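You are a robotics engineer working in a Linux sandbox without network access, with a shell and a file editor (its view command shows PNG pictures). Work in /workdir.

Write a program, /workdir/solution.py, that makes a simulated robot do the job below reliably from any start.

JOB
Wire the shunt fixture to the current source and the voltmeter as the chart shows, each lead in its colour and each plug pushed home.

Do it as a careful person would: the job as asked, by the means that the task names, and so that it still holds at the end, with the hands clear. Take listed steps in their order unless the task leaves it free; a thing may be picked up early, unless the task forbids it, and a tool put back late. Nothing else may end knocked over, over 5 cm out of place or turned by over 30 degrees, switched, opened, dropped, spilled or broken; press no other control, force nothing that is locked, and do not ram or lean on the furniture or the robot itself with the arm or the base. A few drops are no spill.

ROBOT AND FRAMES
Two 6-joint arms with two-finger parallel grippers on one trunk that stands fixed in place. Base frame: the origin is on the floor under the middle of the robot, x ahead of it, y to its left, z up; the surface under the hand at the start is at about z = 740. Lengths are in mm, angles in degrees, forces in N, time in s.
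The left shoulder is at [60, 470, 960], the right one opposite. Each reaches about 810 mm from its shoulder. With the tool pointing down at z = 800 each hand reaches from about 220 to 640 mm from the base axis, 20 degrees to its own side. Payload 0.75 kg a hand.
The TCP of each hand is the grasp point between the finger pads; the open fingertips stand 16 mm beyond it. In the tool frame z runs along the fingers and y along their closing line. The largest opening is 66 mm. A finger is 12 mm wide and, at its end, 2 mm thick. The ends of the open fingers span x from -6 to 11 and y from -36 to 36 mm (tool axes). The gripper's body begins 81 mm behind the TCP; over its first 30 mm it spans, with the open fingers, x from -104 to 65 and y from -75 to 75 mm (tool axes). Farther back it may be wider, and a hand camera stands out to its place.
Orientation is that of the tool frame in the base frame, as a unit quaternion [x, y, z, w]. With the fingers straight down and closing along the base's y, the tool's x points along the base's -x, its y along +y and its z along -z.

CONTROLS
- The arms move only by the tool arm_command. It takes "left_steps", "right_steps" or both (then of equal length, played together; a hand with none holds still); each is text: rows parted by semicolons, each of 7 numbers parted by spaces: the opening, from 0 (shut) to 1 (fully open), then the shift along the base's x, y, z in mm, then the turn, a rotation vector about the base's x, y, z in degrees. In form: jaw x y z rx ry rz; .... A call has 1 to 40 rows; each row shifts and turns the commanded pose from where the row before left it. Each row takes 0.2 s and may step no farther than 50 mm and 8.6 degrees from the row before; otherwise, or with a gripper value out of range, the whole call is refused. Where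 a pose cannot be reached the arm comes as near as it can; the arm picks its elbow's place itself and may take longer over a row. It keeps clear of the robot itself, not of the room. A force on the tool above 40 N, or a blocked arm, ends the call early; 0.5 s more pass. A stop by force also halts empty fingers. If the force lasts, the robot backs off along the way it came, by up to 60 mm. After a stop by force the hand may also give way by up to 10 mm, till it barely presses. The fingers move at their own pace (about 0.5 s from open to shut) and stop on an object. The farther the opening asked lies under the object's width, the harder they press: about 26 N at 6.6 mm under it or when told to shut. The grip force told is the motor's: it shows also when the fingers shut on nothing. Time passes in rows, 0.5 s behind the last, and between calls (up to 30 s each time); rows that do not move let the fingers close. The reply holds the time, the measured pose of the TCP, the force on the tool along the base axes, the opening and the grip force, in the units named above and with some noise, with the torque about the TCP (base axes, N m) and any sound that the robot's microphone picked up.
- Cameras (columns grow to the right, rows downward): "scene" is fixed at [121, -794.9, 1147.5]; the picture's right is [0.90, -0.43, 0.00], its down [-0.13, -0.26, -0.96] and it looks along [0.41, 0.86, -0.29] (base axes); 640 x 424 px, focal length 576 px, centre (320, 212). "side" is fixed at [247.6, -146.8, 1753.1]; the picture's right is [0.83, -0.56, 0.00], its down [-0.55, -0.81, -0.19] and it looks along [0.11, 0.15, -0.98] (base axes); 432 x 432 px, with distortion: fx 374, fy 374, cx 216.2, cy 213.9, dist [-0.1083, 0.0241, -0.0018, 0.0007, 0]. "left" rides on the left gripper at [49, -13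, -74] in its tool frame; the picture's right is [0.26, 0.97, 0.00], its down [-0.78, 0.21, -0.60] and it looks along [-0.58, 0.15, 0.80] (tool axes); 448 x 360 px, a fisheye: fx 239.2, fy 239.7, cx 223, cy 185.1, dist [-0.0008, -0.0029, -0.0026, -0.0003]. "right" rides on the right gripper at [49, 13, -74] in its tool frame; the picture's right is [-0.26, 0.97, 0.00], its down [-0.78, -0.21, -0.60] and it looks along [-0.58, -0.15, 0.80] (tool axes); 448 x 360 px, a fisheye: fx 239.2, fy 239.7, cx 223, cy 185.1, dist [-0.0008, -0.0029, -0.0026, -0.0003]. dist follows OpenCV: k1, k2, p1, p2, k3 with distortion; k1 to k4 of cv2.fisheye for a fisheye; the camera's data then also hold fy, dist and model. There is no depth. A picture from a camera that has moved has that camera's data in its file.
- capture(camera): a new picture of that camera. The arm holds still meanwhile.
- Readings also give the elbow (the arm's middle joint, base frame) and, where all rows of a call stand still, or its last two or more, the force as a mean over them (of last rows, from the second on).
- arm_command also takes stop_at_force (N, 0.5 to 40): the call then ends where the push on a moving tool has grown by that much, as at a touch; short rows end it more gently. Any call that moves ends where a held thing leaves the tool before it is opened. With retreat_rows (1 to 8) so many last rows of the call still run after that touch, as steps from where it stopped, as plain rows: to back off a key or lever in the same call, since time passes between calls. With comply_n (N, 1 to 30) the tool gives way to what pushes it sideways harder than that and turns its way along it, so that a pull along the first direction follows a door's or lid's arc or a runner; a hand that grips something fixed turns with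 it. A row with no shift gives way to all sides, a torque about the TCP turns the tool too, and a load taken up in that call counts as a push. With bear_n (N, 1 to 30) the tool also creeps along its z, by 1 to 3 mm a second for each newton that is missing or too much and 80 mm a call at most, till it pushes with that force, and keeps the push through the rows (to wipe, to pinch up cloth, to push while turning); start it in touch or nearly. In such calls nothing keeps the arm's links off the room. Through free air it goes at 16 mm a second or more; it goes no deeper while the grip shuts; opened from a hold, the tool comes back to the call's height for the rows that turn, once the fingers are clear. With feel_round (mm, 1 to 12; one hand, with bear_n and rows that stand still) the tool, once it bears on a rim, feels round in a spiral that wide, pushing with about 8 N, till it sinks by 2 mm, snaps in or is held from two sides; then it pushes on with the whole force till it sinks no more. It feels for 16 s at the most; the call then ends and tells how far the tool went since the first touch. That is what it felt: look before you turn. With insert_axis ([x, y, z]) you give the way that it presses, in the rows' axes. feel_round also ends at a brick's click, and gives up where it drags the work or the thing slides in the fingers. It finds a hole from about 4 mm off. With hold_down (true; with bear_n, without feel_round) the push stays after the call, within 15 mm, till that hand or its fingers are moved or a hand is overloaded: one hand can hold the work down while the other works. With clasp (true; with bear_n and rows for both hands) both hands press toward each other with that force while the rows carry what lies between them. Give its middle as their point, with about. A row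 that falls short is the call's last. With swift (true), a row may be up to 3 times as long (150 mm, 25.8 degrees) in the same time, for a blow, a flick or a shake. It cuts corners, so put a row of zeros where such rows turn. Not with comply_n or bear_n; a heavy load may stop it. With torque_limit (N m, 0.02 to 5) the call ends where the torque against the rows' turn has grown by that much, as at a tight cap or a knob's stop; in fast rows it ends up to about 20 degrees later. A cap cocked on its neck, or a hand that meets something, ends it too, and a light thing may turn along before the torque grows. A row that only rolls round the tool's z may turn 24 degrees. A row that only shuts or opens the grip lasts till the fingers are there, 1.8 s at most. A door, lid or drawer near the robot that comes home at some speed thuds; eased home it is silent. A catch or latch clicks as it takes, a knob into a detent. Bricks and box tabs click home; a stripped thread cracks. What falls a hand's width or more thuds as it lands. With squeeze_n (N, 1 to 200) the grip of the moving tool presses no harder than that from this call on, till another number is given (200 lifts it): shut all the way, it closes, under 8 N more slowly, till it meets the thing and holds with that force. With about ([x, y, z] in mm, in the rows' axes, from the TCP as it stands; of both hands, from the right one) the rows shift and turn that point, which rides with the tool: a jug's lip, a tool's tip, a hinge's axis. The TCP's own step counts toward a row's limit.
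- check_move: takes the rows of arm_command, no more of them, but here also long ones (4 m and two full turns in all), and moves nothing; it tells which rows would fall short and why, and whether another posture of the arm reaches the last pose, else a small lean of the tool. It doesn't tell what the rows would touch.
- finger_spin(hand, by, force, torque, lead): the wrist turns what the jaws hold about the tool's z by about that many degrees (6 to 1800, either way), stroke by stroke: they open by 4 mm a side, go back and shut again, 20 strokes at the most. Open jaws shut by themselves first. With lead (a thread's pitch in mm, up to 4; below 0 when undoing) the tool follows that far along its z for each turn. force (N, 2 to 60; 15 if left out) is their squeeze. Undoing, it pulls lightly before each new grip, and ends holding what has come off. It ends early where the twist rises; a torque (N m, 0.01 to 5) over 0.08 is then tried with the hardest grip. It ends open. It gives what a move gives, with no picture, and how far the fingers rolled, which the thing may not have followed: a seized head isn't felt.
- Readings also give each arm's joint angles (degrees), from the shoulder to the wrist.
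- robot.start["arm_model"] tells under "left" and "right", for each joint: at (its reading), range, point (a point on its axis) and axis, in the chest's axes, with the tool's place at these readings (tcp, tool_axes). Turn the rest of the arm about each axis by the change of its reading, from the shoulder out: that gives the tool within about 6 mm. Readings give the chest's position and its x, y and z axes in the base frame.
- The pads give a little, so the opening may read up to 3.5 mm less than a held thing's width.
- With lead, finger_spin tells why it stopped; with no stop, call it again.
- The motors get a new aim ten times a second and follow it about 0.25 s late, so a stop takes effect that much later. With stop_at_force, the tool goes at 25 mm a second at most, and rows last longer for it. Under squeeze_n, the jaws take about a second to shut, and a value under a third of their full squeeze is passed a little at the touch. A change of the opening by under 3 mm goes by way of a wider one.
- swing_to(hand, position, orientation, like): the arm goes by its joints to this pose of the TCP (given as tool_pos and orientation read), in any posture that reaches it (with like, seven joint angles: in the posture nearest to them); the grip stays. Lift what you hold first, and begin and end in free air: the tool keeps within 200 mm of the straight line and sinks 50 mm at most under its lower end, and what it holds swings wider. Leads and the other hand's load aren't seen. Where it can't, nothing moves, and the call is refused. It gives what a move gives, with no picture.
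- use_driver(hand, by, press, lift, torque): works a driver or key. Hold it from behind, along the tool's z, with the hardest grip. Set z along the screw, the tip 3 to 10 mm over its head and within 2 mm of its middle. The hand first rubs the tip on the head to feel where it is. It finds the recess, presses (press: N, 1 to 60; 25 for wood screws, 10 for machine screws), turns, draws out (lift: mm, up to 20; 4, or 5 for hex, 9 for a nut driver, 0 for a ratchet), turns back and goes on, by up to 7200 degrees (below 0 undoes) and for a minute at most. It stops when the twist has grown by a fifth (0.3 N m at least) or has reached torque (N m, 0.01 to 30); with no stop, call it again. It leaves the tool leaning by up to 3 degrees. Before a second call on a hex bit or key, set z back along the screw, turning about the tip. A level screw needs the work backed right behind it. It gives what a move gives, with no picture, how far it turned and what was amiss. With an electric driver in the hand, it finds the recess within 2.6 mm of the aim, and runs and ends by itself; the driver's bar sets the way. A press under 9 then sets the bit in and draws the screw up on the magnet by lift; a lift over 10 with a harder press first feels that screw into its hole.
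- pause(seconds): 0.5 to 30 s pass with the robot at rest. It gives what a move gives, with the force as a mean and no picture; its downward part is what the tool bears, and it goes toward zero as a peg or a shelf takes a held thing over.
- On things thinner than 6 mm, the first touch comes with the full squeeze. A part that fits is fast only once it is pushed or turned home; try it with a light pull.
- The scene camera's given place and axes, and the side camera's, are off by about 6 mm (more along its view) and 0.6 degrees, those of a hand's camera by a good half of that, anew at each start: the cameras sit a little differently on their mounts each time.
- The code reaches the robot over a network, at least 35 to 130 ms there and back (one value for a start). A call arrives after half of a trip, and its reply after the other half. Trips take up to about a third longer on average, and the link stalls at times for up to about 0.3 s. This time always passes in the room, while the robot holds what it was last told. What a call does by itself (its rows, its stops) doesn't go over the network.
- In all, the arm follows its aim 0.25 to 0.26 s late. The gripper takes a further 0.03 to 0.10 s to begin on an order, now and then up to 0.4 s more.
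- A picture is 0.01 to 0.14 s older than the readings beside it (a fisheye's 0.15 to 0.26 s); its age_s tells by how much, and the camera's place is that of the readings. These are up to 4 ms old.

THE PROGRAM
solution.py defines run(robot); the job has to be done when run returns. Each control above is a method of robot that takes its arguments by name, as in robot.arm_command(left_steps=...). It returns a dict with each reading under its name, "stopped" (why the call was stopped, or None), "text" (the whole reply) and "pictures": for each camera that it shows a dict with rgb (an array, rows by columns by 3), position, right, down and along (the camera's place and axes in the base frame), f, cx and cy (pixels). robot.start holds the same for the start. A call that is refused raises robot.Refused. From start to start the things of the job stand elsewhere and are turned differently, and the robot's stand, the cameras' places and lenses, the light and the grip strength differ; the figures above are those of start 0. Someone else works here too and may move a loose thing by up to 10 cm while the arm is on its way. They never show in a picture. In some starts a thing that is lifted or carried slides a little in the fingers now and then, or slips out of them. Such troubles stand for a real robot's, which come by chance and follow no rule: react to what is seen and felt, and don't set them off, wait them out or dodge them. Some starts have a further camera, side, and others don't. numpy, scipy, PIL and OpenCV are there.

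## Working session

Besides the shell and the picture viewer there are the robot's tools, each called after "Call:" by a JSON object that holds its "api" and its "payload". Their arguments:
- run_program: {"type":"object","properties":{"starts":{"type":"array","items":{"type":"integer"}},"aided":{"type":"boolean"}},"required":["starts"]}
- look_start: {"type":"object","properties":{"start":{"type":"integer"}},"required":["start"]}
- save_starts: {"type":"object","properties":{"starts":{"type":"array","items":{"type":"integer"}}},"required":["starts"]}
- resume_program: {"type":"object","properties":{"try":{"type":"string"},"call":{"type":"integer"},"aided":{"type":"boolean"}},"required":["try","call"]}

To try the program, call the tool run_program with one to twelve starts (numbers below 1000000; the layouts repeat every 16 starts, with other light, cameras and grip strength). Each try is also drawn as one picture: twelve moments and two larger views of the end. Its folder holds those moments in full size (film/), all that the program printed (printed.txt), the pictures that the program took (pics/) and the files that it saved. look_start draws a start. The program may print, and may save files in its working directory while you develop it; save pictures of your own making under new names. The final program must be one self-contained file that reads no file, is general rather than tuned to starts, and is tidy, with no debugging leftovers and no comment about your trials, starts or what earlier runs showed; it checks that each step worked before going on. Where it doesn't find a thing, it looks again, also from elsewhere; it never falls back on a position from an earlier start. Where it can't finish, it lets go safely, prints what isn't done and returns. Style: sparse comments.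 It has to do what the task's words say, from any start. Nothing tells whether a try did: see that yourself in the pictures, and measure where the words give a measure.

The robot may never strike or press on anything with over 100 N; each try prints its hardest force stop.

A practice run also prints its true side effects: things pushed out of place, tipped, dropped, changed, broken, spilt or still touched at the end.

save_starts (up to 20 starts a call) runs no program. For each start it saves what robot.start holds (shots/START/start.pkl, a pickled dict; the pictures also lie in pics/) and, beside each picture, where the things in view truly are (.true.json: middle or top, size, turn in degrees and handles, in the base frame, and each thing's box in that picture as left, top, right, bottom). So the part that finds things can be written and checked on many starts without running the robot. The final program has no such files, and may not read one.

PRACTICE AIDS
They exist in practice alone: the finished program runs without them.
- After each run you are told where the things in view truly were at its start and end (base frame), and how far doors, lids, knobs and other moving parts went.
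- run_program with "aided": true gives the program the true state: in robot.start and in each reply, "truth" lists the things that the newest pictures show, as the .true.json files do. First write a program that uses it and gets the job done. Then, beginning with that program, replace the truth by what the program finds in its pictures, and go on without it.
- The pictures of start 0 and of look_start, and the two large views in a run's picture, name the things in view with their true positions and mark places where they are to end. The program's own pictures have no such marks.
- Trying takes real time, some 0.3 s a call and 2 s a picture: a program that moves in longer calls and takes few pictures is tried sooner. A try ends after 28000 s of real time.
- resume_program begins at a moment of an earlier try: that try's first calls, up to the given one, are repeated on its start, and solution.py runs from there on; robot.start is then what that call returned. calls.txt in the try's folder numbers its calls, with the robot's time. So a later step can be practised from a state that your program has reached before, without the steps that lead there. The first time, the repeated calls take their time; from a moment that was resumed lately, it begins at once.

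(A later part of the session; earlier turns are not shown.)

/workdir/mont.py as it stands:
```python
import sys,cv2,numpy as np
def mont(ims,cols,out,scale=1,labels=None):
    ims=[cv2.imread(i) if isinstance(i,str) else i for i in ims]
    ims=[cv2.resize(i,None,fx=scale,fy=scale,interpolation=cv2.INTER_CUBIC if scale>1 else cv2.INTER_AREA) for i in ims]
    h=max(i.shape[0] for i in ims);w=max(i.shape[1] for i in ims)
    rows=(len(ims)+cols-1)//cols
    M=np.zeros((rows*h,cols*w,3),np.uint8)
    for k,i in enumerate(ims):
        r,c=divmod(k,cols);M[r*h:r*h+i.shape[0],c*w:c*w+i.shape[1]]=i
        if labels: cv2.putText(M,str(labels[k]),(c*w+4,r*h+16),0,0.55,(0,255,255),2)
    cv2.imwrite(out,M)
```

```bash
cd /workdir; ls; wc -l *.py; cat geo.py ctl.py
```

```text
__pycache__
base.py
ctl.py
e1.py
e2.py
e3.py
e4.py
e5.py
fing.py
fing2.py
fit1.py
g.pkl
geo.py
jan.py
kin.py
mont.py
pics
plot.py
plugfit.py
runs
sheet.py
shots
solution.py
start0
t1.py
t2.py
t3.py
t4.py
t5.py
t6.py
tmpl.py
v
vis0.py
vs.pkl
vs2.pkl
   43 base.py
   75 ctl.py
   21 e1.py
   24 e2.py
   36 e3.py
   16 e4.py
   20 e5.py
   23 fing.py
   58 fing2.py
   31 fit1.py
   50 geo.py
   16 jan.py
   30 kin.py
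   11 mont.py
   18 plot.py
   78 plugfit.py
    8 sheet.py
   20 solution.py
   26 t1.py
   29 t2.py
   16 t3.py
   16 t4.py
   22 t5.py
   25 t6.py
   69 tmpl.py
   47 vis0.py
  828 total
import numpy as np, cv2, json, pickle
from scipy.spatial.transform import Rotation as Rot
from scipy.optimize import least_squares
np.set_printoptions(precision=2, suppress=True, linewidth=200)
class Cam:
    def __init__(s, d):
        s.d = d
        s.p = np.array(d['position'], float)
        M = np.array([d['right'], d['down'], d['along']], float).T
        u, _, vt = np.linalg.svd(M); s.R = u @ vt
        s.f = np.array([d['f'], d.get('fy', d['f'])]); s.c = np.array([d['cx'], d['cy']])
        s.model = d.get('model'); s.k = np.array(d.get('dist', [0] * 5), float)
        s.rgb = d.get('rgb')
    def pc(s, X):
        X = np.asarray(X, float)
        if s.model == 'fisheye':
            r = np.hypot(X[..., 0], X[..., 1]) + 1e-12
            t = np.arctan2(r, X[..., 2]); t2 = t * t; k = s.k
            td = t * (1 + t2 * (k[0] + t2 * (k[1] + t2 * (k[2] + t2 * k[3]))))
            return X[..., :2] * (td / r)[..., None] * s.f + s.c
        x, y = X[..., 0] / X[..., 2], X[..., 1] / X[..., 2]; r2 = x * x + y * y; k = s.k
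        g = 1 + r2 * (k[0] + r2 * (k[1] + r2 * k[4]))
        return np.stack([x * g + 2 * k[2] * x * y + k[3] * (r2 + 2 * x * x), y * g + k[2] * (r2 + 2 * y * y) + 2 * k[3] * x * y], -1) * s.f + s.c
    def proj(s, X):
        return s.pc((np.asarray(X, float) - s.p) @ s.R)
    def rayc(s, uv):
        m = (np.asarray(uv, float) - s.c) / s.f
        if s.model == 'fisheye':
            td = np.linalg.norm(m, axis=-1) + 1e-12; t = td.copy(); k = s.k
            for _ in range(6):
                t2 = t * t; t = td / (1 + t2 * (k[0] + t2 * (k[1] + t2 * (k[2] + t2 * k[3]))))
            return np.concatenate([m * (np.sin(t) / td)[..., None], np.cos(t)[..., None]], -1)
        v = np.concatenate([m, np.ones_like(m[..., :1])], -1)
        for _ in range(8):
            v[..., :2] += m - (s.pc(v) - s.c) / s.f
        return v / np.linalg.norm(v, axis=-1, keepdims=True)
    def ray(s, uv): return s.rayc(uv) @ s.R.T
    def moved(s, x):
        import copy
        c = copy.copy(s); c.p = s.p + x[:3]; c.R = Rot.from_rotvec(x[3:6], degrees=True).as_matrix() @ s.R
        return c
    def warp(s, X, img=None):
        uv = s.proj(X).astype(np.float32)
        return cv2.remap(s.rgb if img is None else img, uv[..., 0], uv[..., 1], cv2.INTER_CUBIC)
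def load(f):
    d = json.load(open(f + '.json')); d['rgb'] = cv2.imread(f + '.png')[..., ::-1].copy()
    return Cam(d)
def face(c, yaw, U, V):
    a = np.radians(yaw + 90); n = np.array([np.cos(a), np.sin(a), 0]); r = np.array([n[1], -n[0], 0])
    return np.array([c[0], c[1], 740.]) - 55 * n + np.asarray(U)[..., None] * r + np.asarray(V)[..., None] * np.array([0, 0, 1.])
import numpy as np, pickle
from scipy.spatial.transform import Rotation as Rot
from kin import Kin
from vis0 import *
R0 = np.diag([-1., 1., -1.])
def tool(pitch=0., yaw=0., roll=0.):
    return Rot.from_euler('ZXY', [yaw, roll, -pitch], degrees=True).as_matrix() @ R0
def rv(R): return Rot.from_matrix(R).as_rotvec(degrees=True)
def mat(w): return Rot.from_rotvec(w, degrees=True).as_matrix()
LOG = []
OUT = open('out.txt', 'w')
def say(*a): print(*a, file=OUT, flush=True)
STICK = np.array([.17, .95, .55, .12, .25, .15])
class Arm:
    def __init__(s, robot, side):
        s.r, s.side = robot, side
        s.kin = Kin(robot.start, side); s.dp, s.dR = np.zeros(3), np.eye(3)
        s.play = np.zeros(6); s.jaw = 1.
        s.read(robot.start)
        s.nom = toolcam(robot.start, side); s.mount = fit_mount(s.nom, s.gap)[0]
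    def read(s, o):
        s.o = o
        s.rp = np.array(o[s.side + '_tool_pos'], float)
        s.rR = Rot.from_quat(o[s.side + '_orientation']).as_matrix()
        s.q = s.kin.ik(s.rp, s.rR, np.array(o[s.side + '_joint angles'])[s.kin.use])
        s.f = np.array(o.get(s.side + '_mean force', o[s.side + '_wrist_force']), float)
        s.gap = o[s.side + '_finger_gap']
    @property
    def p(s): return s.rp + s.dp
    @property
    def R(s): return s.dR @ s.rR
    def shift(s, d, w=(0, 0, 0), step=30., still=2, **kw):
        d, w = np.array(d, float), np.array(w, float)
        n = int(max(1, np.ceil(np.linalg.norm(d) / step), np.ceil(np.linalg.norm(w) / 7)))
        rows = [[s.jaw, *(d / n), *(w / n)]] * n + [[s.jaw, 0, 0, 0, 0, 0, 0]] * still
        txt = '; '.join(' '.join('%.3f' % v for v in r) for r in rows)
        q = s.q; a, A, _ = s.kin.fk(q + s.play); qc = s.kin.ik(a + d, mat(w) @ A, q)
        o = s.r.arm_command(**{s.side + '_steps': txt}, **kw); s.read(o)
        s.play = np.clip(qc - s.q, -STICK, STICK)
        LOG.append(('cmd', s.side, txt, kw, {k: v for k, v in o.items() if k != 'pictures'}))
        return o
    def step_to(s, p, R, **kw):
        p, R = np.array(p, float) - s.dp, s.dR.T @ R
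        q0 = s.q; q = s.kin.ik(p, R, q0); dq = q - q0
        e = np.r_[p - s.rp, rv(R @ s.rR.T)]
        way = np.linalg.solve(s.kin.fk(q)[2], e)
        k = np.clip(np.abs(way) / .12, 0, 1)
        play = s.play + k * (np.sign(way) * STICK - s.play)
        a, A, _ = s.kin.fk(q0 + s.play); b, B, _ = s.kin.fk(q + play)
        o = s.shift(b - a, rv(B @ A.T), **kw)
        moved = np.abs(s.q - q0) > .2
        s.play = np.where(moved, np.sign(way) * STICK, s.play)
        return o
    def go(s, p, R=None, jaw=None, tol=1., tries=4, **kw):
        R = s.R if R is None else R
        if jaw is not None: s.jaw = jaw
        E = []
        for i in range(tries):
            s.step_to(p, R, **kw); E.append(s.p - p)
            if np.linalg.norm(s.p - p) < tol and np.linalg.norm(rv(s.R @ R.T)) < tol: break
        say('go', s.side, np.array(p), *E, rv(s.R @ R.T), 'F', s.f, s.gap, s.o['stopped'])
    def grip(s, jaw, **kw):
        s.jaw = jaw; return s.shift([0, 0, 0], still=3, **kw)
    def look(s, tag=''):
        o = s.r.capture(camera=s.side); LOG.append(('cap', s.side, tag, o))
        c = Cam(o['pictures'][s.side]); Rt = c.R @ s.nom.R.T; pt = c.p - Rt @ s.nom.p
        c.rp, c.rR = pt, Rt
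        c.p = pt + s.dp + s.dR @ Rt @ s.mount.p; c.R = s.dR @ Rt @ s.mount.R
        c.ok = finger_mask(Cam_like(s.mount, c.rgb), s.gap); c.truth = o.get('truth')
        return c
    def correct(s, c, cm):
        R = cm.R @ s.mount.R.T; s.dp = cm.p - R @ s.mount.p - c.rp; s.dR = R @ c.rR.T
def Cam_like(m, rgb):
    c = copy.copy(m); c.rgb = rgb; return c
def dump(): pickle.dump(LOG, open('log.pkl', 'wb'))
```

```bash
cd /workdir; cat vis0.py tmpl.py plugfit.py
```

```text
from geo import *
from scipy.ndimage import map_coordinates as mc
import copy
def blur(a,s): return cv2.GaussianBlur(a,(0,0),s)
def samp(G,u): return mc(G,[u[...,1],u[...,0]],order=1,mode='nearest')
def finger_edges(gap):
    h=gap/2;E=[]
    for s in (-1,1):
        d=np.linspace(3,58,14);E.append((np.c_[-1.2-.364*d,s*(h+.1*d),16-d],[-1,0,0]))
        d=np.linspace(3,46,14);E.append((np.c_[8.4+.203*d,s*(h+2.4+.419*d),16-d],[1,s,0]))
        x=np.linspace(.3,6.9,6);E.append((np.c_[x,x*0+s*(h+.1),x*0+16],[0,0,1]))
    return E
def fit_mount(c,gap):
    E=finger_edges(gap);X=np.vstack([e[0] for e in E]);N=[]
    for Y,o in E:
        u=c.proj(Y);t=np.gradient(u,axis=0);n=t[:,::-1]*[1,-1]/np.linalg.norm(t,axis=1)[:,None]
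        N.append(n*np.sign(((c.proj(Y+np.array(o)*.3)-u)*n).sum()))
    N=np.vstack(N);g=(c.rgb.mean(2)/255.).astype(np.float32);G=blur(np.sqrt(g),1.5)
    d=np.stack(np.meshgrid(*[np.arange(-10,10.1,.8)]*3),-1).reshape(-1,3)
    u=c.proj(X[None]-d[:,None])
    x=np.r_[d[np.clip(samp(G,u+2*N)-samp(G,u-2*N),-.1,.2).mean(1).argmax()],0,0,0];G=blur(g,.8)
    for w in (5,3,2):
        s=np.arange(-w,w+.01,.1);P=c.moved(x).proj(X);u=P[:,None]+s[None,:,None]*N[:,None]
        e=samp(G,u+N[:,None]*.8)-samp(G,u-N[:,None]*.8);P=P+s[e.argmax(1)][:,None]*N;W=np.clip(e.max(1)/.08,0,1)
        o=least_squares(lambda x:np.r_[((c.moved(x).proj(X)-P)*N).sum(1)*W,x*[.1,.1,.1,1,1,1]],x,loss='soft_l1',f_scale=.4);x=o.x
    return c.moved(x),x
def finger_mask(c,gap,pad=3):
    m=np.zeros(c.rgb.shape[:2],np.uint8);h=gap/2
    for s in (-1,1):
        def sec(d,bx=0,by=0):
            return np.array([[x,s*y,16-d] for x in (-1.2-.364*d,8.4+.203*d+bx) for y in (h+.1*min(d,60),h+2.4+.419*d+by)])
        S=[sec(0),sec(25),sec(48),sec(56,6,2),sec(64,9,2),sec(74,6,2),sec(90,2,10)]
        for a,b in zip(S,S[1:]):
            P=np.vstack([a,b]);t=np.linspace(0,1,5)[:,None,None,None]
            P=(P[None,:,None]*t+P[None,None]*(1-t)).reshape(-1,3)
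            cv2.fillConvexPoly(m,cv2.convexHull(np.clip(c.proj(P),-2000,2000).round().astype(np.int32)),1)
    v,u=np.indices(m.shape);m[np.hypot(u-c.c[0],v-c.c[1])>243]=1
    m[[0,-1]]=1;m[:,[0,-1]]=1
    return cv2.dilate(m,np.ones((2*pad+1,)*2,np.uint8))==0
def toolcam(st,side):
    c=Cam(dict(st['pictures'][side]))
    R=Rot.from_quat(st[side+'_orientation']).as_matrix();p=np.array(st[side+'_tool_pos'])
    c.p=R.T@(c.p-p);c.R=R.T@c.R
    return c
def band(a,m,s0,s1):
    m=m.astype(np.float32);am=a*m
    return (blur(am,s0)/(blur(m,s0)+1e-4)-blur(am,s1)/(blur(m,s1)+1e-4))*m
from vis0 import *
from mont import *
import sys
RES=.4
def grid(W,res=RES,pad=6):
    V,U=np.mgrid[95+pad:-pad:-res,-W/2-pad:W/2+pad:res];return U,V
WID={'src':135,'shunt':155,'volt':135}
def frame(c,yaw):
    a=np.radians(yaw+90);n=np.array([np.cos(a),np.sin(a),0]);r=np.array([n[1],-n[0],0])
    return np.array([c[0],c[1],740.])-55*n,r,n
def valid(name,U,V):
    m=(np.abs(U)<WID[name]/2-1.5)&(V>1.5)&(V<93.5)
    if name!='shunt': m&=~((U>-54)&(U<23.5)&(V>59)&(V<78))
    return m
def align(cam,ok,x,box,name,T,scales=((1.6,6),(1.,4),(.6,3)),asp=None):
    U,V=grid(WID[name]);g=cam.rgb.mean(2).astype(np.float32);vm=valid(name,U,V);X=face(*box,U,V*(1 if asp is None else asp))
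    for s0,s1 in scales:
        for it in range(5):
            c=cam.moved(x);uv=c.proj(X).astype(np.float32)
            I=cv2.remap(g,uv[...,0],uv[...,1],cv2.INTER_LINEAR);m=(cv2.remap(ok.astype(np.float32),uv[...,0],uv[...,1],cv2.INTER_LINEAR)>.99)&vm&np.isfinite(T)
            if m.sum()<3000: return None
            A=band(I,m,s0/RES,s1/RES);B=band(np.nan_to_num(T),m,s0/RES,s1/RES)
            m2=cv2.erode(m.astype(np.uint8),np.ones((5,5)))>0;m2[::2]=0;m2[:,::2]=0
            k=(A*B)[m2].sum()/(B*B)[m2].sum()
            if k<=0: return None
            gy,gx=np.gradient((A/k+B)/2,RES);o,r,n=frame(*box)
            G=gx[m2][:,None]*r-gy[m2][:,None]*[0,0,1.];D=X[m2]-c.p
            G=G-n*((G*D).sum(1)/(D@n))[:,None]
            J=np.c_[G,np.cross(D,G)*np.pi/180];e=(A/k-B)[m2]
            sg=np.std(B[m2])*.7;w=1/(1+(e/sg)**2)
            H=(J*w[:,None]).T@J/sg**2/20;P=np.diag(np.r_[[1/15.]*3,[1/5.]*3]**2)
            d=np.linalg.solve(H+P,(J*w[:,None]).T@e/sg**2/20-P@x)
            x=np.r_[x[:3]+d[:3],(Rot.from_rotvec(d[3:],degrees=True)*Rot.from_rotvec(x[3:],degrees=True)).as_rotvec(degrees=True)]
    return x,np.corrcoef(A[m2],B[m2])[0,1],m.mean(),H
def coarse(cam,ok,box,name,T):
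    res=1.2;U,V=grid(WID[name],res,46);g=cam.rgb.mean(2).astype(np.float32);best=(-1,)
    U0,V0=grid(WID[name]);vm=valid(name,U0,V0)&np.isfinite(T)
    B=cv2.resize(band(np.nan_to_num(T),vm,1.2/RES,5/RES),None,fx=RES/res,fy=RES/res,interpolation=cv2.INTER_AREA);o,r,n=frame(*box)
    M=cv2.resize(vm.astype(np.float32),B.shape[::-1])
    for roll in (-9,-6,-3,0,3,6,9):
      for dx in (-8,0,8):
        x=np.r_[dx,0,0,roll,0,0];c=cam.moved(x);uv=c.proj(face(*box,U,V)).astype(np.float32)
        m=(cv2.remap(ok.astype(np.float32),uv[...,0],uv[...,1],cv2.INTER_LINEAR)>.99).astype(np.float32)
        A=band(cv2.remap(g,uv[...,0],uv[...,1],cv2.INTER_LINEAR),m,1,5/res)
        cc=lambda a,b:cv2.matchTemplate(a,b,cv2.TM_CCORR)
        bb=np.maximum(cc(m,B*B),0);s=cc(A,B)/np.sqrt((np.maximum(cc(A*A,M),0)+1)*(bb+.15*(B*B).sum()))
        i,j=np.unravel_index(s.argmax(),s.shape)
        if s.max()>best[0]:
            a=face(*box,(j*res-40),47.-(i*res-40))-c.p;b=face(*box,0.,47.)-c.p
            w=Rot.align_vectors([b],[a])[0]*Rot.from_rotvec(x[3:],degrees=True)
            best=(s.max(),np.r_[x[:3],w.as_rotvec(degrees=True)])
    return best
def views(run):
    L=pickle.load(open(f'runs/{run}/log.pkl','rb'));st=L[0][1];M={};B={};out=[]
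    for s in ('left','right'):
        n=toolcam(st,s);M[s]=(n,*fit_mount(n,st[s+'_finger_gap']))
    for e in L:
        if e[0]=='cap':
            for t in e[3].get('truth',[]):
                k={'current source':'src','shunt fixture':'shunt','bench voltmeter':'volt'}.get(t['name'])
                if k: B.setdefault(k,(t['centre'][:2],t['yaw']))
    last=st
    for e in L:
        if e[0]=='cmd': last=e[4]
        if e[0]=='cap' and e[1] in M:
            s=e[1];c=Cam(e[3]['pictures'][s]);n,m,_=M[s];Rt=c.R@n.R.T;pt=c.p-Rt@n.p
            c.p=pt+Rt@m.p;c.R=Rt@m.R;c.tp,c.tR=pt,Rt;c.side=s;c.o=last;c.run=run;c.truth=e[3].get('truth');c.mount=m;c.tag=e[2]
            c.ok=finger_mask(m,last[s+'_finger_gap']);out.append(c)
    return out,B,st
from vis0 import *
def unit(v): return v/np.linalg.norm(v,axis=-1,keepdims=True)
TINT={'red':(1,-.5,-.5),'blue':(-.5,-.5,1),'yellow':(.5,.5,-1),'black':(-.4,-.4,-.4)}
DIM=np.array([16,6,4.3,2.7,26.5,1.7,30.5,1.9])
def outline(eye,c,a,dim=None,keep=None):
    """rows: s, r, phi, outward along, outward radial, is pin"""
    L,Rb,r1,r2,sn,rp,sp,rc=DIM if dim is None else dim
    se=(eye-c)@a;rho=np.linalg.norm(eye-c-se*a);P=[]
    sides=[(s,Rb,0) for s in np.linspace(1-L,L-1,11)]+[(-sn+t*(sn-L),r2+t*(r1-r2),0) for t in np.linspace(.1,.8,5)]+[(-sn-t,rc,0) for t in (2,3.5,5)]+[(sp-t,rp,1) for t in np.linspace(2.5,11,5)]
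    for s,r,pin in sides:
        P+=[(s,r,k*np.arccos(min(r/rho,1)),0,1,pin) for k in (-1,1)]
    for s,r,F in ((L,Rb,np.linspace(-1.2,1.2,9)),(-L,Rb,[-1.35,-1.2,-1.05,-.9,.9,1.05,1.2,1.35]),(-sn,r2,[-1.15,1.15])):
        P+=[(s,r,f+np.pi*((se-s)*s>0),np.sign(s)*np.cos(f),abs(np.sin(f))*.5,0) for f in F]
    P+=[(sp-.5,.9,f+np.pi*(se>30),np.cos(f),abs(np.sin(f))*.5,1) for f in (-.7,0,.7)]
    P=np.array(P)
    if dim is not None: return P
    X=surface(eye,c,a,P)[0]
    Y=X[:,None]+unit(eye-X)[:,None]*np.arange(.5,40,.5)[:,None]-c
    s=Y@a;r=np.linalg.norm(Y-s[...,None]*a,axis=-1)
    hid=(r<np.interp(s,[-45,-44,-sn-.1,-sn,-L-.1,-L,L,L+.1,sp-2,sp-1],[-1,rc,rc,r2,r1,Rb,Rb,rp,rp,-1])-.1).any(1)
    outline.keep=~hid
    return P[~hid]
def surface(eye,c,a,P):
    d=eye-c;u=unit(d-(d*a).sum(-1,keepdims=True)*a);w=np.cross(a,u)
    c,a,u,w=(v[...,None,:] for v in (c,a,u,w));s,r,f,ka,kr=(P[:,i,None] for i in range(5))
    n=np.cos(f)*u+np.sin(f)*w
    return c+s*a+r*n, np.where(ka==0,a,np.cos(f)*w-np.sin(f)*u), ka*a+kr*np.sin(f)*w
def normals(cam,c,a,P):
    X,T,O=surface(cam.p,c,a,P);u=cam.proj(X);t=unit(cam.proj(X+.1*T)-u);n=t[...,::-1]*[1,-1]
    return u,n*np.sign(((cam.proj(X+.1*O)-u)*n).sum(-1,keepdims=True))
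class PlugFit:
    def __init__(s,cam,colour,ok):
        s.cam=cam;f=cam.rgb.astype(np.float32)/255
        if colour=='black': f=np.sqrt(f)*1.5
        s.F=blur(f@np.float32(TINT[colour]),.7);s.G=blur(f.mean(2),.7);s.ok=ok.astype(np.float32)
    def edge(s,u,n,pin,h):
        e=samp(s.F,u-h*n)-samp(s.F,u+h*n);g=np.abs(samp(s.G,u-h*n)-samp(s.G,u+h*n))
        return np.where(pin,g,e)*(samp(s.ok,u)>.99)
    def search(s,C,A,c,a,h=1.5):
        P=outline(s.cam.p,c,a);n=normals(s.cam,c,a,P)[1]
        u=s.cam.proj(surface(s.cam.p,C,A,P)[0])
        return np.tanh(s.edge(u,n,P[:,5]>0,h)/.15).mean(1)
    def refine(s,pose,x,x0,sd,widths=(3,2,1.5)):
        for w in widths:
            c,a=pose(x);P=outline(s.cam.p,c,a);u,n=normals(s.cam,c,a,P);t=np.arange(-w,w+.01,.1)
            e=s.edge(u[:,None]+t[:,None]*n[:,None],n[:,None],P[:,5:6]>0,.8)
            k=(e*np.exp(-.5*(t/w)**2)).argmax(1);k2=np.clip(k[:,None]+np.arange(-4,5),0,len(t)-1);k=np.take_along_axis(k2,np.take_along_axis(e,k2,1).argmax(1)[:,None],1)[:,0]
            W=np.clip(e[np.arange(len(k)),k]/.06,0,1)*(k>0)*(k<len(t)-1)*np.where(P[:,5]>0,.6,1);Q=u+t[k][:,None]*n
            res=lambda x:((s.cam.proj(surface(s.cam.p,*pose(x),P)[0])-Q)*n).sum(1)
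            for _ in range(3):
                r=res(x);J=np.array([res(x+d)-r for d in np.eye(len(x))*.01]).T/.01
                w2=W**2/(1+(r/.6)**2)/.6**2;H=(J.T*w2)@J+np.diag(1/sd**2)
                x=x-np.linalg.solve(H,(J.T*w2)@r+(x-x0)/sd**2)
        s.dbg=(Q,W,res(x));s.n=n;s.keep=outline.keep;s.cov=np.linalg.inv(H)
        return x,float(np.mean(W*(np.abs(res(x))<1)))
def axis(yaw,pitch):
    y,p=np.radians(yaw),np.radians(pitch);return np.stack([np.cos(y)*np.cos(p),np.sin(y)*np.cos(p),np.sin(p)+0*y],-1)
def held_pose(x): return x[...,:3],axis(180-x[...,3],x[...,4])
def table_pose(x): return x[...,:3],axis(x[...,3],x[...,4])
def near_mask(m,gap):
    ok=np.ones(m.rgb.shape[:2],np.uint8);s=np.sign(m.p[1]);h=gap/2
    P=np.array([[x,s*y,16-d] for d in np.linspace(0,50,6) for x in (-1.2-.364*d,8.4+.203*d) for y in (h+.1*d,h+2.4+.419*d)])
    cv2.fillConvexPoly(ok,cv2.convexHull(m.proj(P).round().astype(np.int32)),0)
    return cv2.erode(ok,np.ones((3,3),np.uint8))>0
def fit_held(m,colour,gap,pitch):
    f=PlugFit(m,colour,near_mask(m,gap));x0=np.array([2,0,12.5,0,pitch])
    g=np.stack(np.meshgrid(np.arange(-12,12.1,.8),[-.7,0,.7],np.arange(-6,6.1,1.5),[0],np.arange(-20,20.1,2.5)),-1).reshape(-1,5)+x0
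    sc=f.search(*held_pose(g),*held_pose(x0));x=g[sc.argmax()]
    x,q=f.refine(held_pose,x,x0,np.array([10,.5,3,1.5,10]))
    return x,q,f
def draw(f,pose,x,k=4,r=75):
    cam=f.cam;c,a=pose(x);u0=cam.proj(c).astype(int);im=((cam.rgb[...,::-1]/255.)**.6*255).astype(np.uint8)
    im=cv2.resize(cv2.copyMakeBorder(im,r,r,r,r,0)[u0[1]:u0[1]+2*r,u0[0]:u0[0]+2*r],None,fx=k,fy=k,interpolation=cv2.INTER_CUBIC)
    pt=lambda u:tuple(((u-u0+r+.5)*k-.5).round().astype(int).tolist())
    for u in normals(cam,c,a,outline(cam.p,c,a))[0]: cv2.circle(im,pt(u),1,(0,255,0),-1)
    for q,w,e in zip(*f.dbg):
        if w>.5: cv2.circle(im,pt(q),1,(255,0,255),-1)
    return im[::-1,::-1].copy()
```

```bash
cd /workdir; cat e3.py kin.py t5.py sheet.py mont.py; ls runs runs/*
```

```text
import sys; sys.path.insert(0, '/workdir')
from ctl import *
import tmpl
T = pickle.load(open('/workdir/vs2.pkl', 'rb'))[1]
def near(c, name, p):
    L = [t for t in c.truth if t['name'] == name]
    return min(L, key=lambda t: np.linalg.norm(np.array(t['centre']) - p)) if L else None
def run(robot):
    L, Rr = Arm(robot, 'left'), Arm(robot, 'right')
    LOG.append(('start', robot.start))
    try:
        Rr.go([300, -280, 950], tool(0, 0), tries=1)
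        box = ((554, 153), -86)
        L.go([420, 150, 800], tool(20, 4)); c = L.look()
        s, x = tmpl.coarse(c, c.ok, box, 'src', T['src']); x = tmpl.align(c, c.ok, x, box, 'src', T['src'])[0]; x[2] += 2
        L.correct(c, c.moved(x)); say(L.dp, rv(L.dR))
        P = np.array([446, 165, 746.]); a = np.array([np.cos(np.radians(-4)), np.sin(np.radians(-4)), 0]); R = tool(20, -4)
        G = np.array([2.5, 0, 12.5])
        p = P - 5 * a - R @ G
        L.go(p + [0, 0, 20], R, jaw=.45); L.look('pre')
        L.go(p, R); L.look('down')
        for i in range(3):
            L.shift([0, 0, -2]); say('down', L.p, L.f)
        L.shift([0, 0, 4]); say('up', L.p, L.f)
        L.grip(0); say(L.gap, L.o['left_grasp_force'], L.p); c = L.look('held')
        L.go(L.p + [0, 0, 30], R); c = L.look('lifted'); t = near(c, 'black banana plug', L.p); say(t, L.R.T @ (t['centre'] - L.p))
        G = L.R.T @ (t['centre'] - L.p)
        S = tmpl.face(*box, 0., 36.3); n = tmpl.frame(*box)[2]; R = tool(20, 4)
        L.go(S - n * (26.5 + 15) - R @ G, R); c = L.look('front'); t = near(c, 'black banana plug', L.p); say(t, S - n * (26.5 + 15))
        Rr.go([420, -50, 850], tool(30, 70), tries=1); Rr.go([445, 20, 800], tool(35, 75), tries=1); Rr.look()
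        for d in (8, 3, 0, -3, -6, -9, -12, -15, -18):
            L.go(S - n * (26.5 + d) - R @ G, R, tries=1 if d < 1 else 3, tol=.7); c = L.look('ins'); Rr.look(); t = near(c, 'black banana plug', L.p)
            say('   ', d, t and (t['centre'] - S, t['yaw'], t['tilt']), near(c, 'current source', S), [l for l in L.o['text'].split('\n') if 'sound' in l or 'hear' in l])
        L.grip(.45); L.go(L.p + [-10, 0, 40], R); c = L.look(); Rr.look(); say(near(c, 'black banana plug', S))
    finally:
        dump()
import numpy as np
from scipy.spatial.transform import Rotation as Rot
class Kin:
    def __init__(s, start, side):
        m = start['arm_model'][side]; use = [0, 1, 3, 4, 5, 6]
        s.use = use
        A = np.array(start['chest axes'], float).T; c = np.array(start['chest position'], float)
        A = np.eye(3); c = np.array([0, 0, 960.])
        s.at = np.array(m['at'])[use]
        s.pt = np.array(m['point'])[use] @ A.T + c
        s.ax = np.array(m['axis'])[use] @ A.T; s.ax /= np.linalg.norm(s.ax, axis=1)[:, None]
        s.tcp = A @ np.array(m['tcp']) + c
        s.T = Rot.from_matrix(A @ np.array(m['tool_axes']).T).as_matrix()
    def fk(s, q):
        R, t = np.eye(3), np.zeros(3); P, X = [], []
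        for a, p, d in zip(s.ax, s.pt, np.radians(q - s.at)):
            P.append(R @ p + t); X.append(R @ a)
            Q = Rot.from_rotvec(a * d).as_matrix()
            t = t + R @ (p - Q @ p); R = R @ Q
        p = R @ s.tcp + t; X = np.array(X)
        J = np.vstack([np.cross(X, p - np.array(P)).T * np.pi / 180, X.T])
        return p, R @ s.T, J
    def ik(s, p, R, q):
        q = np.array(q, float)
        for _ in range(30):
            a, B, J = s.fk(q)
            e = np.r_[p - a, Rot.from_matrix(R @ B.T).as_rotvec(degrees=True)]
            d = np.linalg.solve(J, e); q += d * min(1, 20 / (np.abs(d).max() + 1e-9))
            if np.abs(d).max() < 1e-4: break
        return q
from tmpl import *
from plugfit import *
import time
vs,B,st=views('004_start0');ims=[]
for c in vs:
    if c.side=='left' and c.o['left_finger_gap']<13:
        m=copy.copy(c.mount);m.rgb=c.rgb;t=time.time()
        x,q,f=fit_held(m,'black',c.o['left_finger_gap'],-20);cc,a=held_pose(x);print(x,round(q,2),'tip',cc+30.5*a,np.sqrt(np.diag(f.cov)),round(time.time()-t,2));ims.append(draw(f,held_pose,x,3,65))
ims=ims[:4]
VS,_=pickle.load(open('vs2.pkl','rb'));E=[]
for c,name,box,x in VS:
    x=x.copy();x[2]+=2;cm=c.moved(x)
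    for t in c.truth:
        if 'plug' not in t['name']: continue
        P=np.array(t['centre']);uv=cm.proj(P);yaw=(t['yaw']+180)%180-90
        if np.linalg.norm(P-cm.p)<170 and 60<uv[0]<390 and 50<uv[1]<300 and c.ok[int(uv[1]),int(uv[0])]:
            f=PlugFit(cm,t['name'].split()[0],c.ok);x0=np.r_[P-4*axis(yaw,0),yaw,0]
            x,q=f.refine(table_pose,x0,x0,np.array([10,10,10,10,10.]));E.append(np.r_[x-x0,q,np.linalg.norm(x[:3]-cm.p)-np.linalg.norm(x0[:3]-cm.p),['red','blue','yellow','black'].index(t['name'].split()[0])])
            if len(E)%9==0 and len(ims)<12: ims.append(draw(f,table_pose,x,3,65))
E=np.array(E)
for k in range(4): e=E[E[:,-1]==k];print(len(e),e.mean(0),e.std(0))
mont(ims,4,'v/a.png')
import sys,glob
from mont import *
run=sys.argv[1];cam=sys.argv[2];a=int(sys.argv[3]);b=int(sys.argv[4]);cols=int(sys.argv[5]) if len(sys.argv)>5 else 4;sc=float(sys.argv[6]) if len(sys.argv)>6 else .8
crop=eval(sys.argv[7]) if len(sys.argv)>7 else None
fs=sorted((f for f in glob.glob(f'runs/{run}*/pics/*{cam}.png') if '/000_' not in f),key=lambda f:int(f.split('/')[-1].split('_')[0]))[a:b]
ims=[cv2.imread(f) for f in fs];ims=[i[::-1,::-1].copy() if i.shape[0]==360 else i for i in ims]
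if crop: ims=[i[crop[0]:crop[1],crop[2]:crop[3]] for i in ims]
mont(ims,cols,'v/a.png',sc,labels=[f.split('/')[-1][:-4] for f in fs])
import sys,cv2,numpy as np
def mont(ims,cols,out,scale=1,labels=None):
    ims=[cv2.imread(i) if isinstance(i,str) else i for i in ims]
    ims=[cv2.resize(i,None,fx=scale,fy=scale,interpolation=cv2.INTER_CUBIC if scale>1 else cv2.INTER_AREA) for i in ims]
    h=max(i.shape[0] for i in ims);w=max(i.shape[1] for i in ims)
    rows=(len(ims)+cols-1)//cols
    M=np.zeros((rows*h,cols*w,3),np.uint8)
    for k,i in enumerate(ims):
        r,c=divmod(k,cols);M[r*h:r*h+i.shape[0],c*w:c*w+i.shape[1]]=i
        if labels: cv2.putText(M,str(labels[k]),(c*w+4,r*h+16),0,0.55,(0,255,255),2)
    cv2.imwrite(out,M)
runs:
002_start0
003_start0
003_start3
004_start0
005_start0
006_start0

runs/002_start0:
calls.txt
film
film.png
log.pkl
pics
printed.txt
solution.py

runs/003_start0:
calls.txt
film
film.png
log.pkl
pics
printed.txt
solution.py

runs/003_start3:
calls.txt
film
film.png
log.pkl
pics
printed.txt
solution.py

runs/004_start0:
calls.txt
film
film.png
log.pkl
out.txt
pics
printed.txt
solution.py

runs/005_start0:
calls.txt
film
film.png
log.pkl
out.txt
pics
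printed.txt
solution.py

runs/006_start0:
calls.txt
film
film.png
log.pkl
out.txt
pics
printed.txt
solution.py
```

View /workdir/start0/pics/000_scene.png

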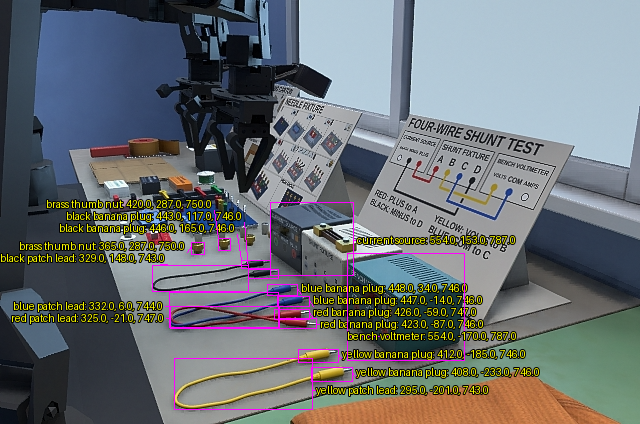

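```bash
cd /workdir; cat runs/004_start0/out.txt; cat runs/004_start0/printed.txt | tail -40 | cut -c1-400; python3 t5.py; ls shots shots/0 shots/0/pics
```

```text
go right [ 300 -280  950] [-2.  -1.4  5.1] [ 0.46 -0.11  0.  ] F [5.8  4.88 0.71] 66.2 None
go left [420 150 800] [-5.2  4.4 -4.1] [ 1.8 -0.4  0.7] [-2.6  2.7 -2.9] [ 3.  -4.6  4.5] [-0.38 -0.29 -0.46] F [-2.13  2.11 -2.69] 66.2 None
[0.34 5.46 0.71] [ 1.74  1.92 -1.59]
go left [439.09 165.48 778.6 ] [-3.55  2.98 -4.09] [ 1.85 -2.22  1.51] [ 0.35  1.18 -0.69] [ 1.65 -1.62  1.61] [-0.25 -0.04  0.09] F [-0.31  0.52 -5.92] 30.2 None
go left [439.09 165.48 758.6 ] [-1.65  1.08  1.61] [-0.85  0.68  1.51] [-0.35  0.18  1.51] [-0.65 -2.02  1.61] [-0.74 -0.48  0.82] F [-10.76   7.21  25.41] 31.3 None
down [438.64 163.46 760.11] [-12.3    8.03  25.74]
down [438.74 163.26 760.11] [-13.27   7.87  29.17]
down [438.74 163.16 760.01] [-15.6    9.73  33.21]
up [438.64 163.26 760.11] [-13.01   8.2   28.39]
26.1 0.1 [442.24 170.96 760.81]
go left [442.24 170.96 790.81] [ 2.3 -3.2  3.2] [-0.2  0.8  0.5] [-0.18 -0.16  0.33] F [ 5.95 -6.09 -5.03] 10.9 None
{'name': 'black banana plug', 'centre': [448.0, 173.0, 777.0], 'size': [12.0, 12.0, 56.0], 'yaw': -95.0, 'tilt': 90, 'foot_top_z': [770.0, 783.0]} [-0.58  1.66 15.45]
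go left [452.04 144.2  790.62] [-2.2  -0.74 -1.11] [ 1.1   1.56 -0.21] [ 0.4  -1.04  1.29] [-1.7  -0.04 -1.91] [-0.18  0.05 -0.35] F [ 3.61 -4.54 -1.41] 10.9 None
{'name': 'black banana plug', 'centre': [455.0, 146.0, 774.0], 'size': [12.0, 12.0, 56.0], 'yaw': -87.0, 'tilt': 89, 'foot_top_z': [767.0, 781.0]} [457.74 146.27 776.3 ]
go right [420 -50 850] [  0.6  -2.3 -12.2] [-0.84  1.17 -0.14] F [-5.8  -5.42  2.1 ] 66.2 None
go right [445  20 800] [-7.8  1.9 -3.5] [-0.23  0.34  0.79] F [-9.05 -8.12  3.59] 65.6 None
go left [459.02 144.69 790.62] [ 1.22  0.77 -0.51] [-0.78  1.37 -1.01] [ 1.42 -2.03  1.89] [-0.58 -0.54  0.04] F [ 7.39 -7.25 -4.85] 10.9 None
    8 (array([-33.13,  -5.16,   1.7 ]), -87.0, 90) {'name': 'current source', 'centre': [554.0, 153.0, 787.0], 'size': [135.0, 110.0, 95.0], 'yaw': -86.0, 'tilt': 0, 'foot_top_z': [740.0, 835.0]} []
go left [464.01 145.04 790.62] [ 0.03 -0.08 -0.11] [ 0.14  0.17 -0.18] F [-6.72  6.34  1.62] 10.9 None
    3 (array([-30.13,  -3.16,  -0.3 ]), -87.0, 89) {'name': 'current source', 'centre': [554.0, 153.0, 787.0], 'size': [135.0, 110.0, 95.0], 'yaw': -86.0, 'tilt': 0, 'foot_top_z': [740.0, 835.0]} []
go left [467.   145.25 790.62] [-0.56 -1.19 -0.31] [-0.1  -0.06 -0.11] F [-4.94  4.34  2.51] 10.9 None
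    0 (array([-28.13,  -4.16,  -0.3 ]), -87.0, 89) {'name': 'current source', 'centre': [554.0, 153.0, 787.0], 'size': [135.0, 110.0, 95.0], 'yaw': -86.0, 'tilt': 0, 'foot_top_z': [740.0, 835.0]} []
go left [469.99 145.46 790.62] [-2.86 -1.2  -0.61] [ 0.01  0.05 -0.09] F [-8.44  6.81  2.18] 10.9 None
    -3 (array([-27.13,  -4.16,  -0.3 ]), -87.0, 89) {'name': 'current source', 'centre': [554.0, 153.0, 787.0], 'size': [135.0, 110.0, 95.0], 'yaw': -86.0, 'tilt': 0, 'foot_top_z': [740.0, 835.0]} []
go left [472.99 145.67 790.62] [-5.55 -2.41 -2.31] [ 0.36  0.51 -0.14] F [-13.54   8.83   4.22] 10.9 None
    -6 (array([-27.13,  -5.16,  -2.3 ]), -87.0, 89) {'name': 'current source', 'centre': [554.0, 153.0, 787.0], 'size': [135.0, 110.0, 95.0], 'yaw': -86.0, 'tilt': 0, 'foot_top_z': [740.0, 835.0]} []
go left [475.98 145.88 790.62] [-7.74 -3.52 -3.61] [0.19 0.75 0.18] F [-21.02  12.48   5.37] 10.9 None
    -9 (array([-27.13,  -6.16,  -3.3 ]), -85.0, 91) {'name': 'current source', 'centre': [554.0, 153.0, 787.0], 'size': [135.0, 110.0, 95.0], 'yaw': -86.0, 'tilt': 0, 'foot_top_z': [740.0, 835.0]} []
go left [478.97 146.09 790.62] [-8.73 -5.13 -6.41] [ 0.22  0.77 -0.74] F [-22.68  10.4    2.63] 10.9 None
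    -12 (array([-25.13,  -7.16,  -6.3 ]), -86.0, 97) {'name': 'current source', 'centre': [555.0, 152.0, 787.0], 'size': [135.0, 110.0, 95.0], 'yaw': -85.0, 'tilt': 0, 'foot_top_z': [740.0, 835.0]} []
go left [481.96 146.3  790.62] [ -2.13 -11.24   3.29] [-0.33 -0.26 -2.24] F [-13.95   1.02  -7.47] 11.4 None
    -15 (array([-16.13, -13.16,   2.7 ]), -89.0, 90) {'name': 'current source', 'centre': [564.0, 149.0, 787.0], 'size': [135.0, 110.0, 95.0], 'yaw': -80.0, 'tilt': 0, 'foot_top_z': [740.0, 835.0]} []
go left [484.96 146.51 790.62] [ -5.12 -10.95   3.19] [-0.59 -0.3  -1.35] F [-9.65 -6.98  3.61] 11.4 None
    -18 (array([-16.13, -13.16,   2.7 ]), -88.0, 90) {'name': 'current source', 'centre': [564.0, 149.0, 787.0], 'size': [135.0, 110.0, 95.0], 'yaw': -80.0, 'tilt': 0, 'foot_top_z': [740.0, 835.0]} []
go left [487.24 160.06 833.31] [9.7 8.9 1.9] [5.2 7.4 0.9] [ 0.3 -2.4  0.9] [1.2 2.5 0.1] [0.2  0.05 0.17] F [ 2.21 -2.29 -1.44] 30.3 None
{'name': 'black banana plug', 'centre': [472.0, 129.0, 746.0], 'size': [12.0, 12.0, 56.0], 'yaw': -104.0, 'tilt': 90, 'foot_top_z': [740.0, 752.0]}
[ 2.44  0.04  8.47 -4.61 -9.81] 0.4 tip [-27.52  -2.38   3.28] [0.29 0.21 0.73 0.74 2.85] 0.6
[ 1.96  0.8  11.08 -2.41 -5.23] 0.38 tip [-28.38  -0.48   8.3 ] [0.29 0.16 0.68 0.68 2.98] 0.6
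[ 2.2   0.33  5.77 -1.27 -8.5 ] 0.4 tip [-27.96  -0.34   1.26] [0.29 0.13 0.55 0.39 1.41] 0.62
[ 2.65  0.83  9.9  -0.96 -2.06] 0.43 tip [-27.83   0.32   8.8 ] [0.3  0.15 0.7  0.45 1.32] 0.6
[  2.83   0.4    6.53  -0.54 -11.35] 0.4 tip [-27.08   0.12   0.53] [0.25 0.12 0.54 0.38 1.43] 0.6
[  3.06   0.32   5.87  -0.79 -10.45] 0.38 tip [-26.93  -0.09   0.33] [0.25 0.12 0.54 0.4  1.47] 0.6
[  0.78   0.56   6.59  -0.08 -12.15] 0.46 tip [-29.04   0.52   0.17] [0.3  0.1  0.48 0.34 1.45] 0.64
[  1.77   0.39   3.78   0.04 -10.66] 0.51 tip [-28.2    0.41  -1.86] [0.25 0.11 0.44 0.32 1.42] 0.61
[ 3.37  0.19 12.9   0.26  7.12] 0.57 tip [-26.9    0.32  16.68] [0.29 0.17 0.87 0.42 1.95] 0.59
[ 3.66  0.59  9.54 -2.29 -4.05] 0.52 tip [-26.74  -0.62   7.39] [0.25 0.11 0.53 0.36 1.48] 0.61
[ 3.52  0.76  9.49 -1.45 -6.21] 0.46 tip [-26.79  -0.01   6.19] [0.26 0.11 0.57 0.41 1.48] 0.69
45 [-0.57 -0.72  0.61 -1.29 -2.01  0.84 -0.38  0.  ] [0.65 1.22 0.93 1.5  2.83 0.11 1.39 0.  ]
47 [-0.09  0.49  1.36  0.74 -3.35  0.84 -0.93  1.  ] [0.98 0.71 0.91 1.77 2.49 0.12 1.31 0.  ]
12 [ 0.43 -0.57  0.95 -0.95 -4.35  0.87 -0.34  2.  ] [0.9  0.55 0.86 1.83 1.37 0.06 1.31 0.  ]
16 [-0.49 -0.93  0.8   2.03 -3.39  0.74 -1.01  3.  ] [1.9  2.4  2.27 4.25 3.06 0.2  3.73 0.  ]
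shots:
0
1
10
11
12
13
14
15
2
3
4
5
6
7
8
9

shots/0:
pics
start.pkl

shots/0/pics:
000_left.json
000_left.png
000_left.true.json
000_right.json
000_right.png
000_right.true.json
000_scene.json
000_scene.png
000_scene.true.json
000_side.json
000_side.png
000_side.true.json
```

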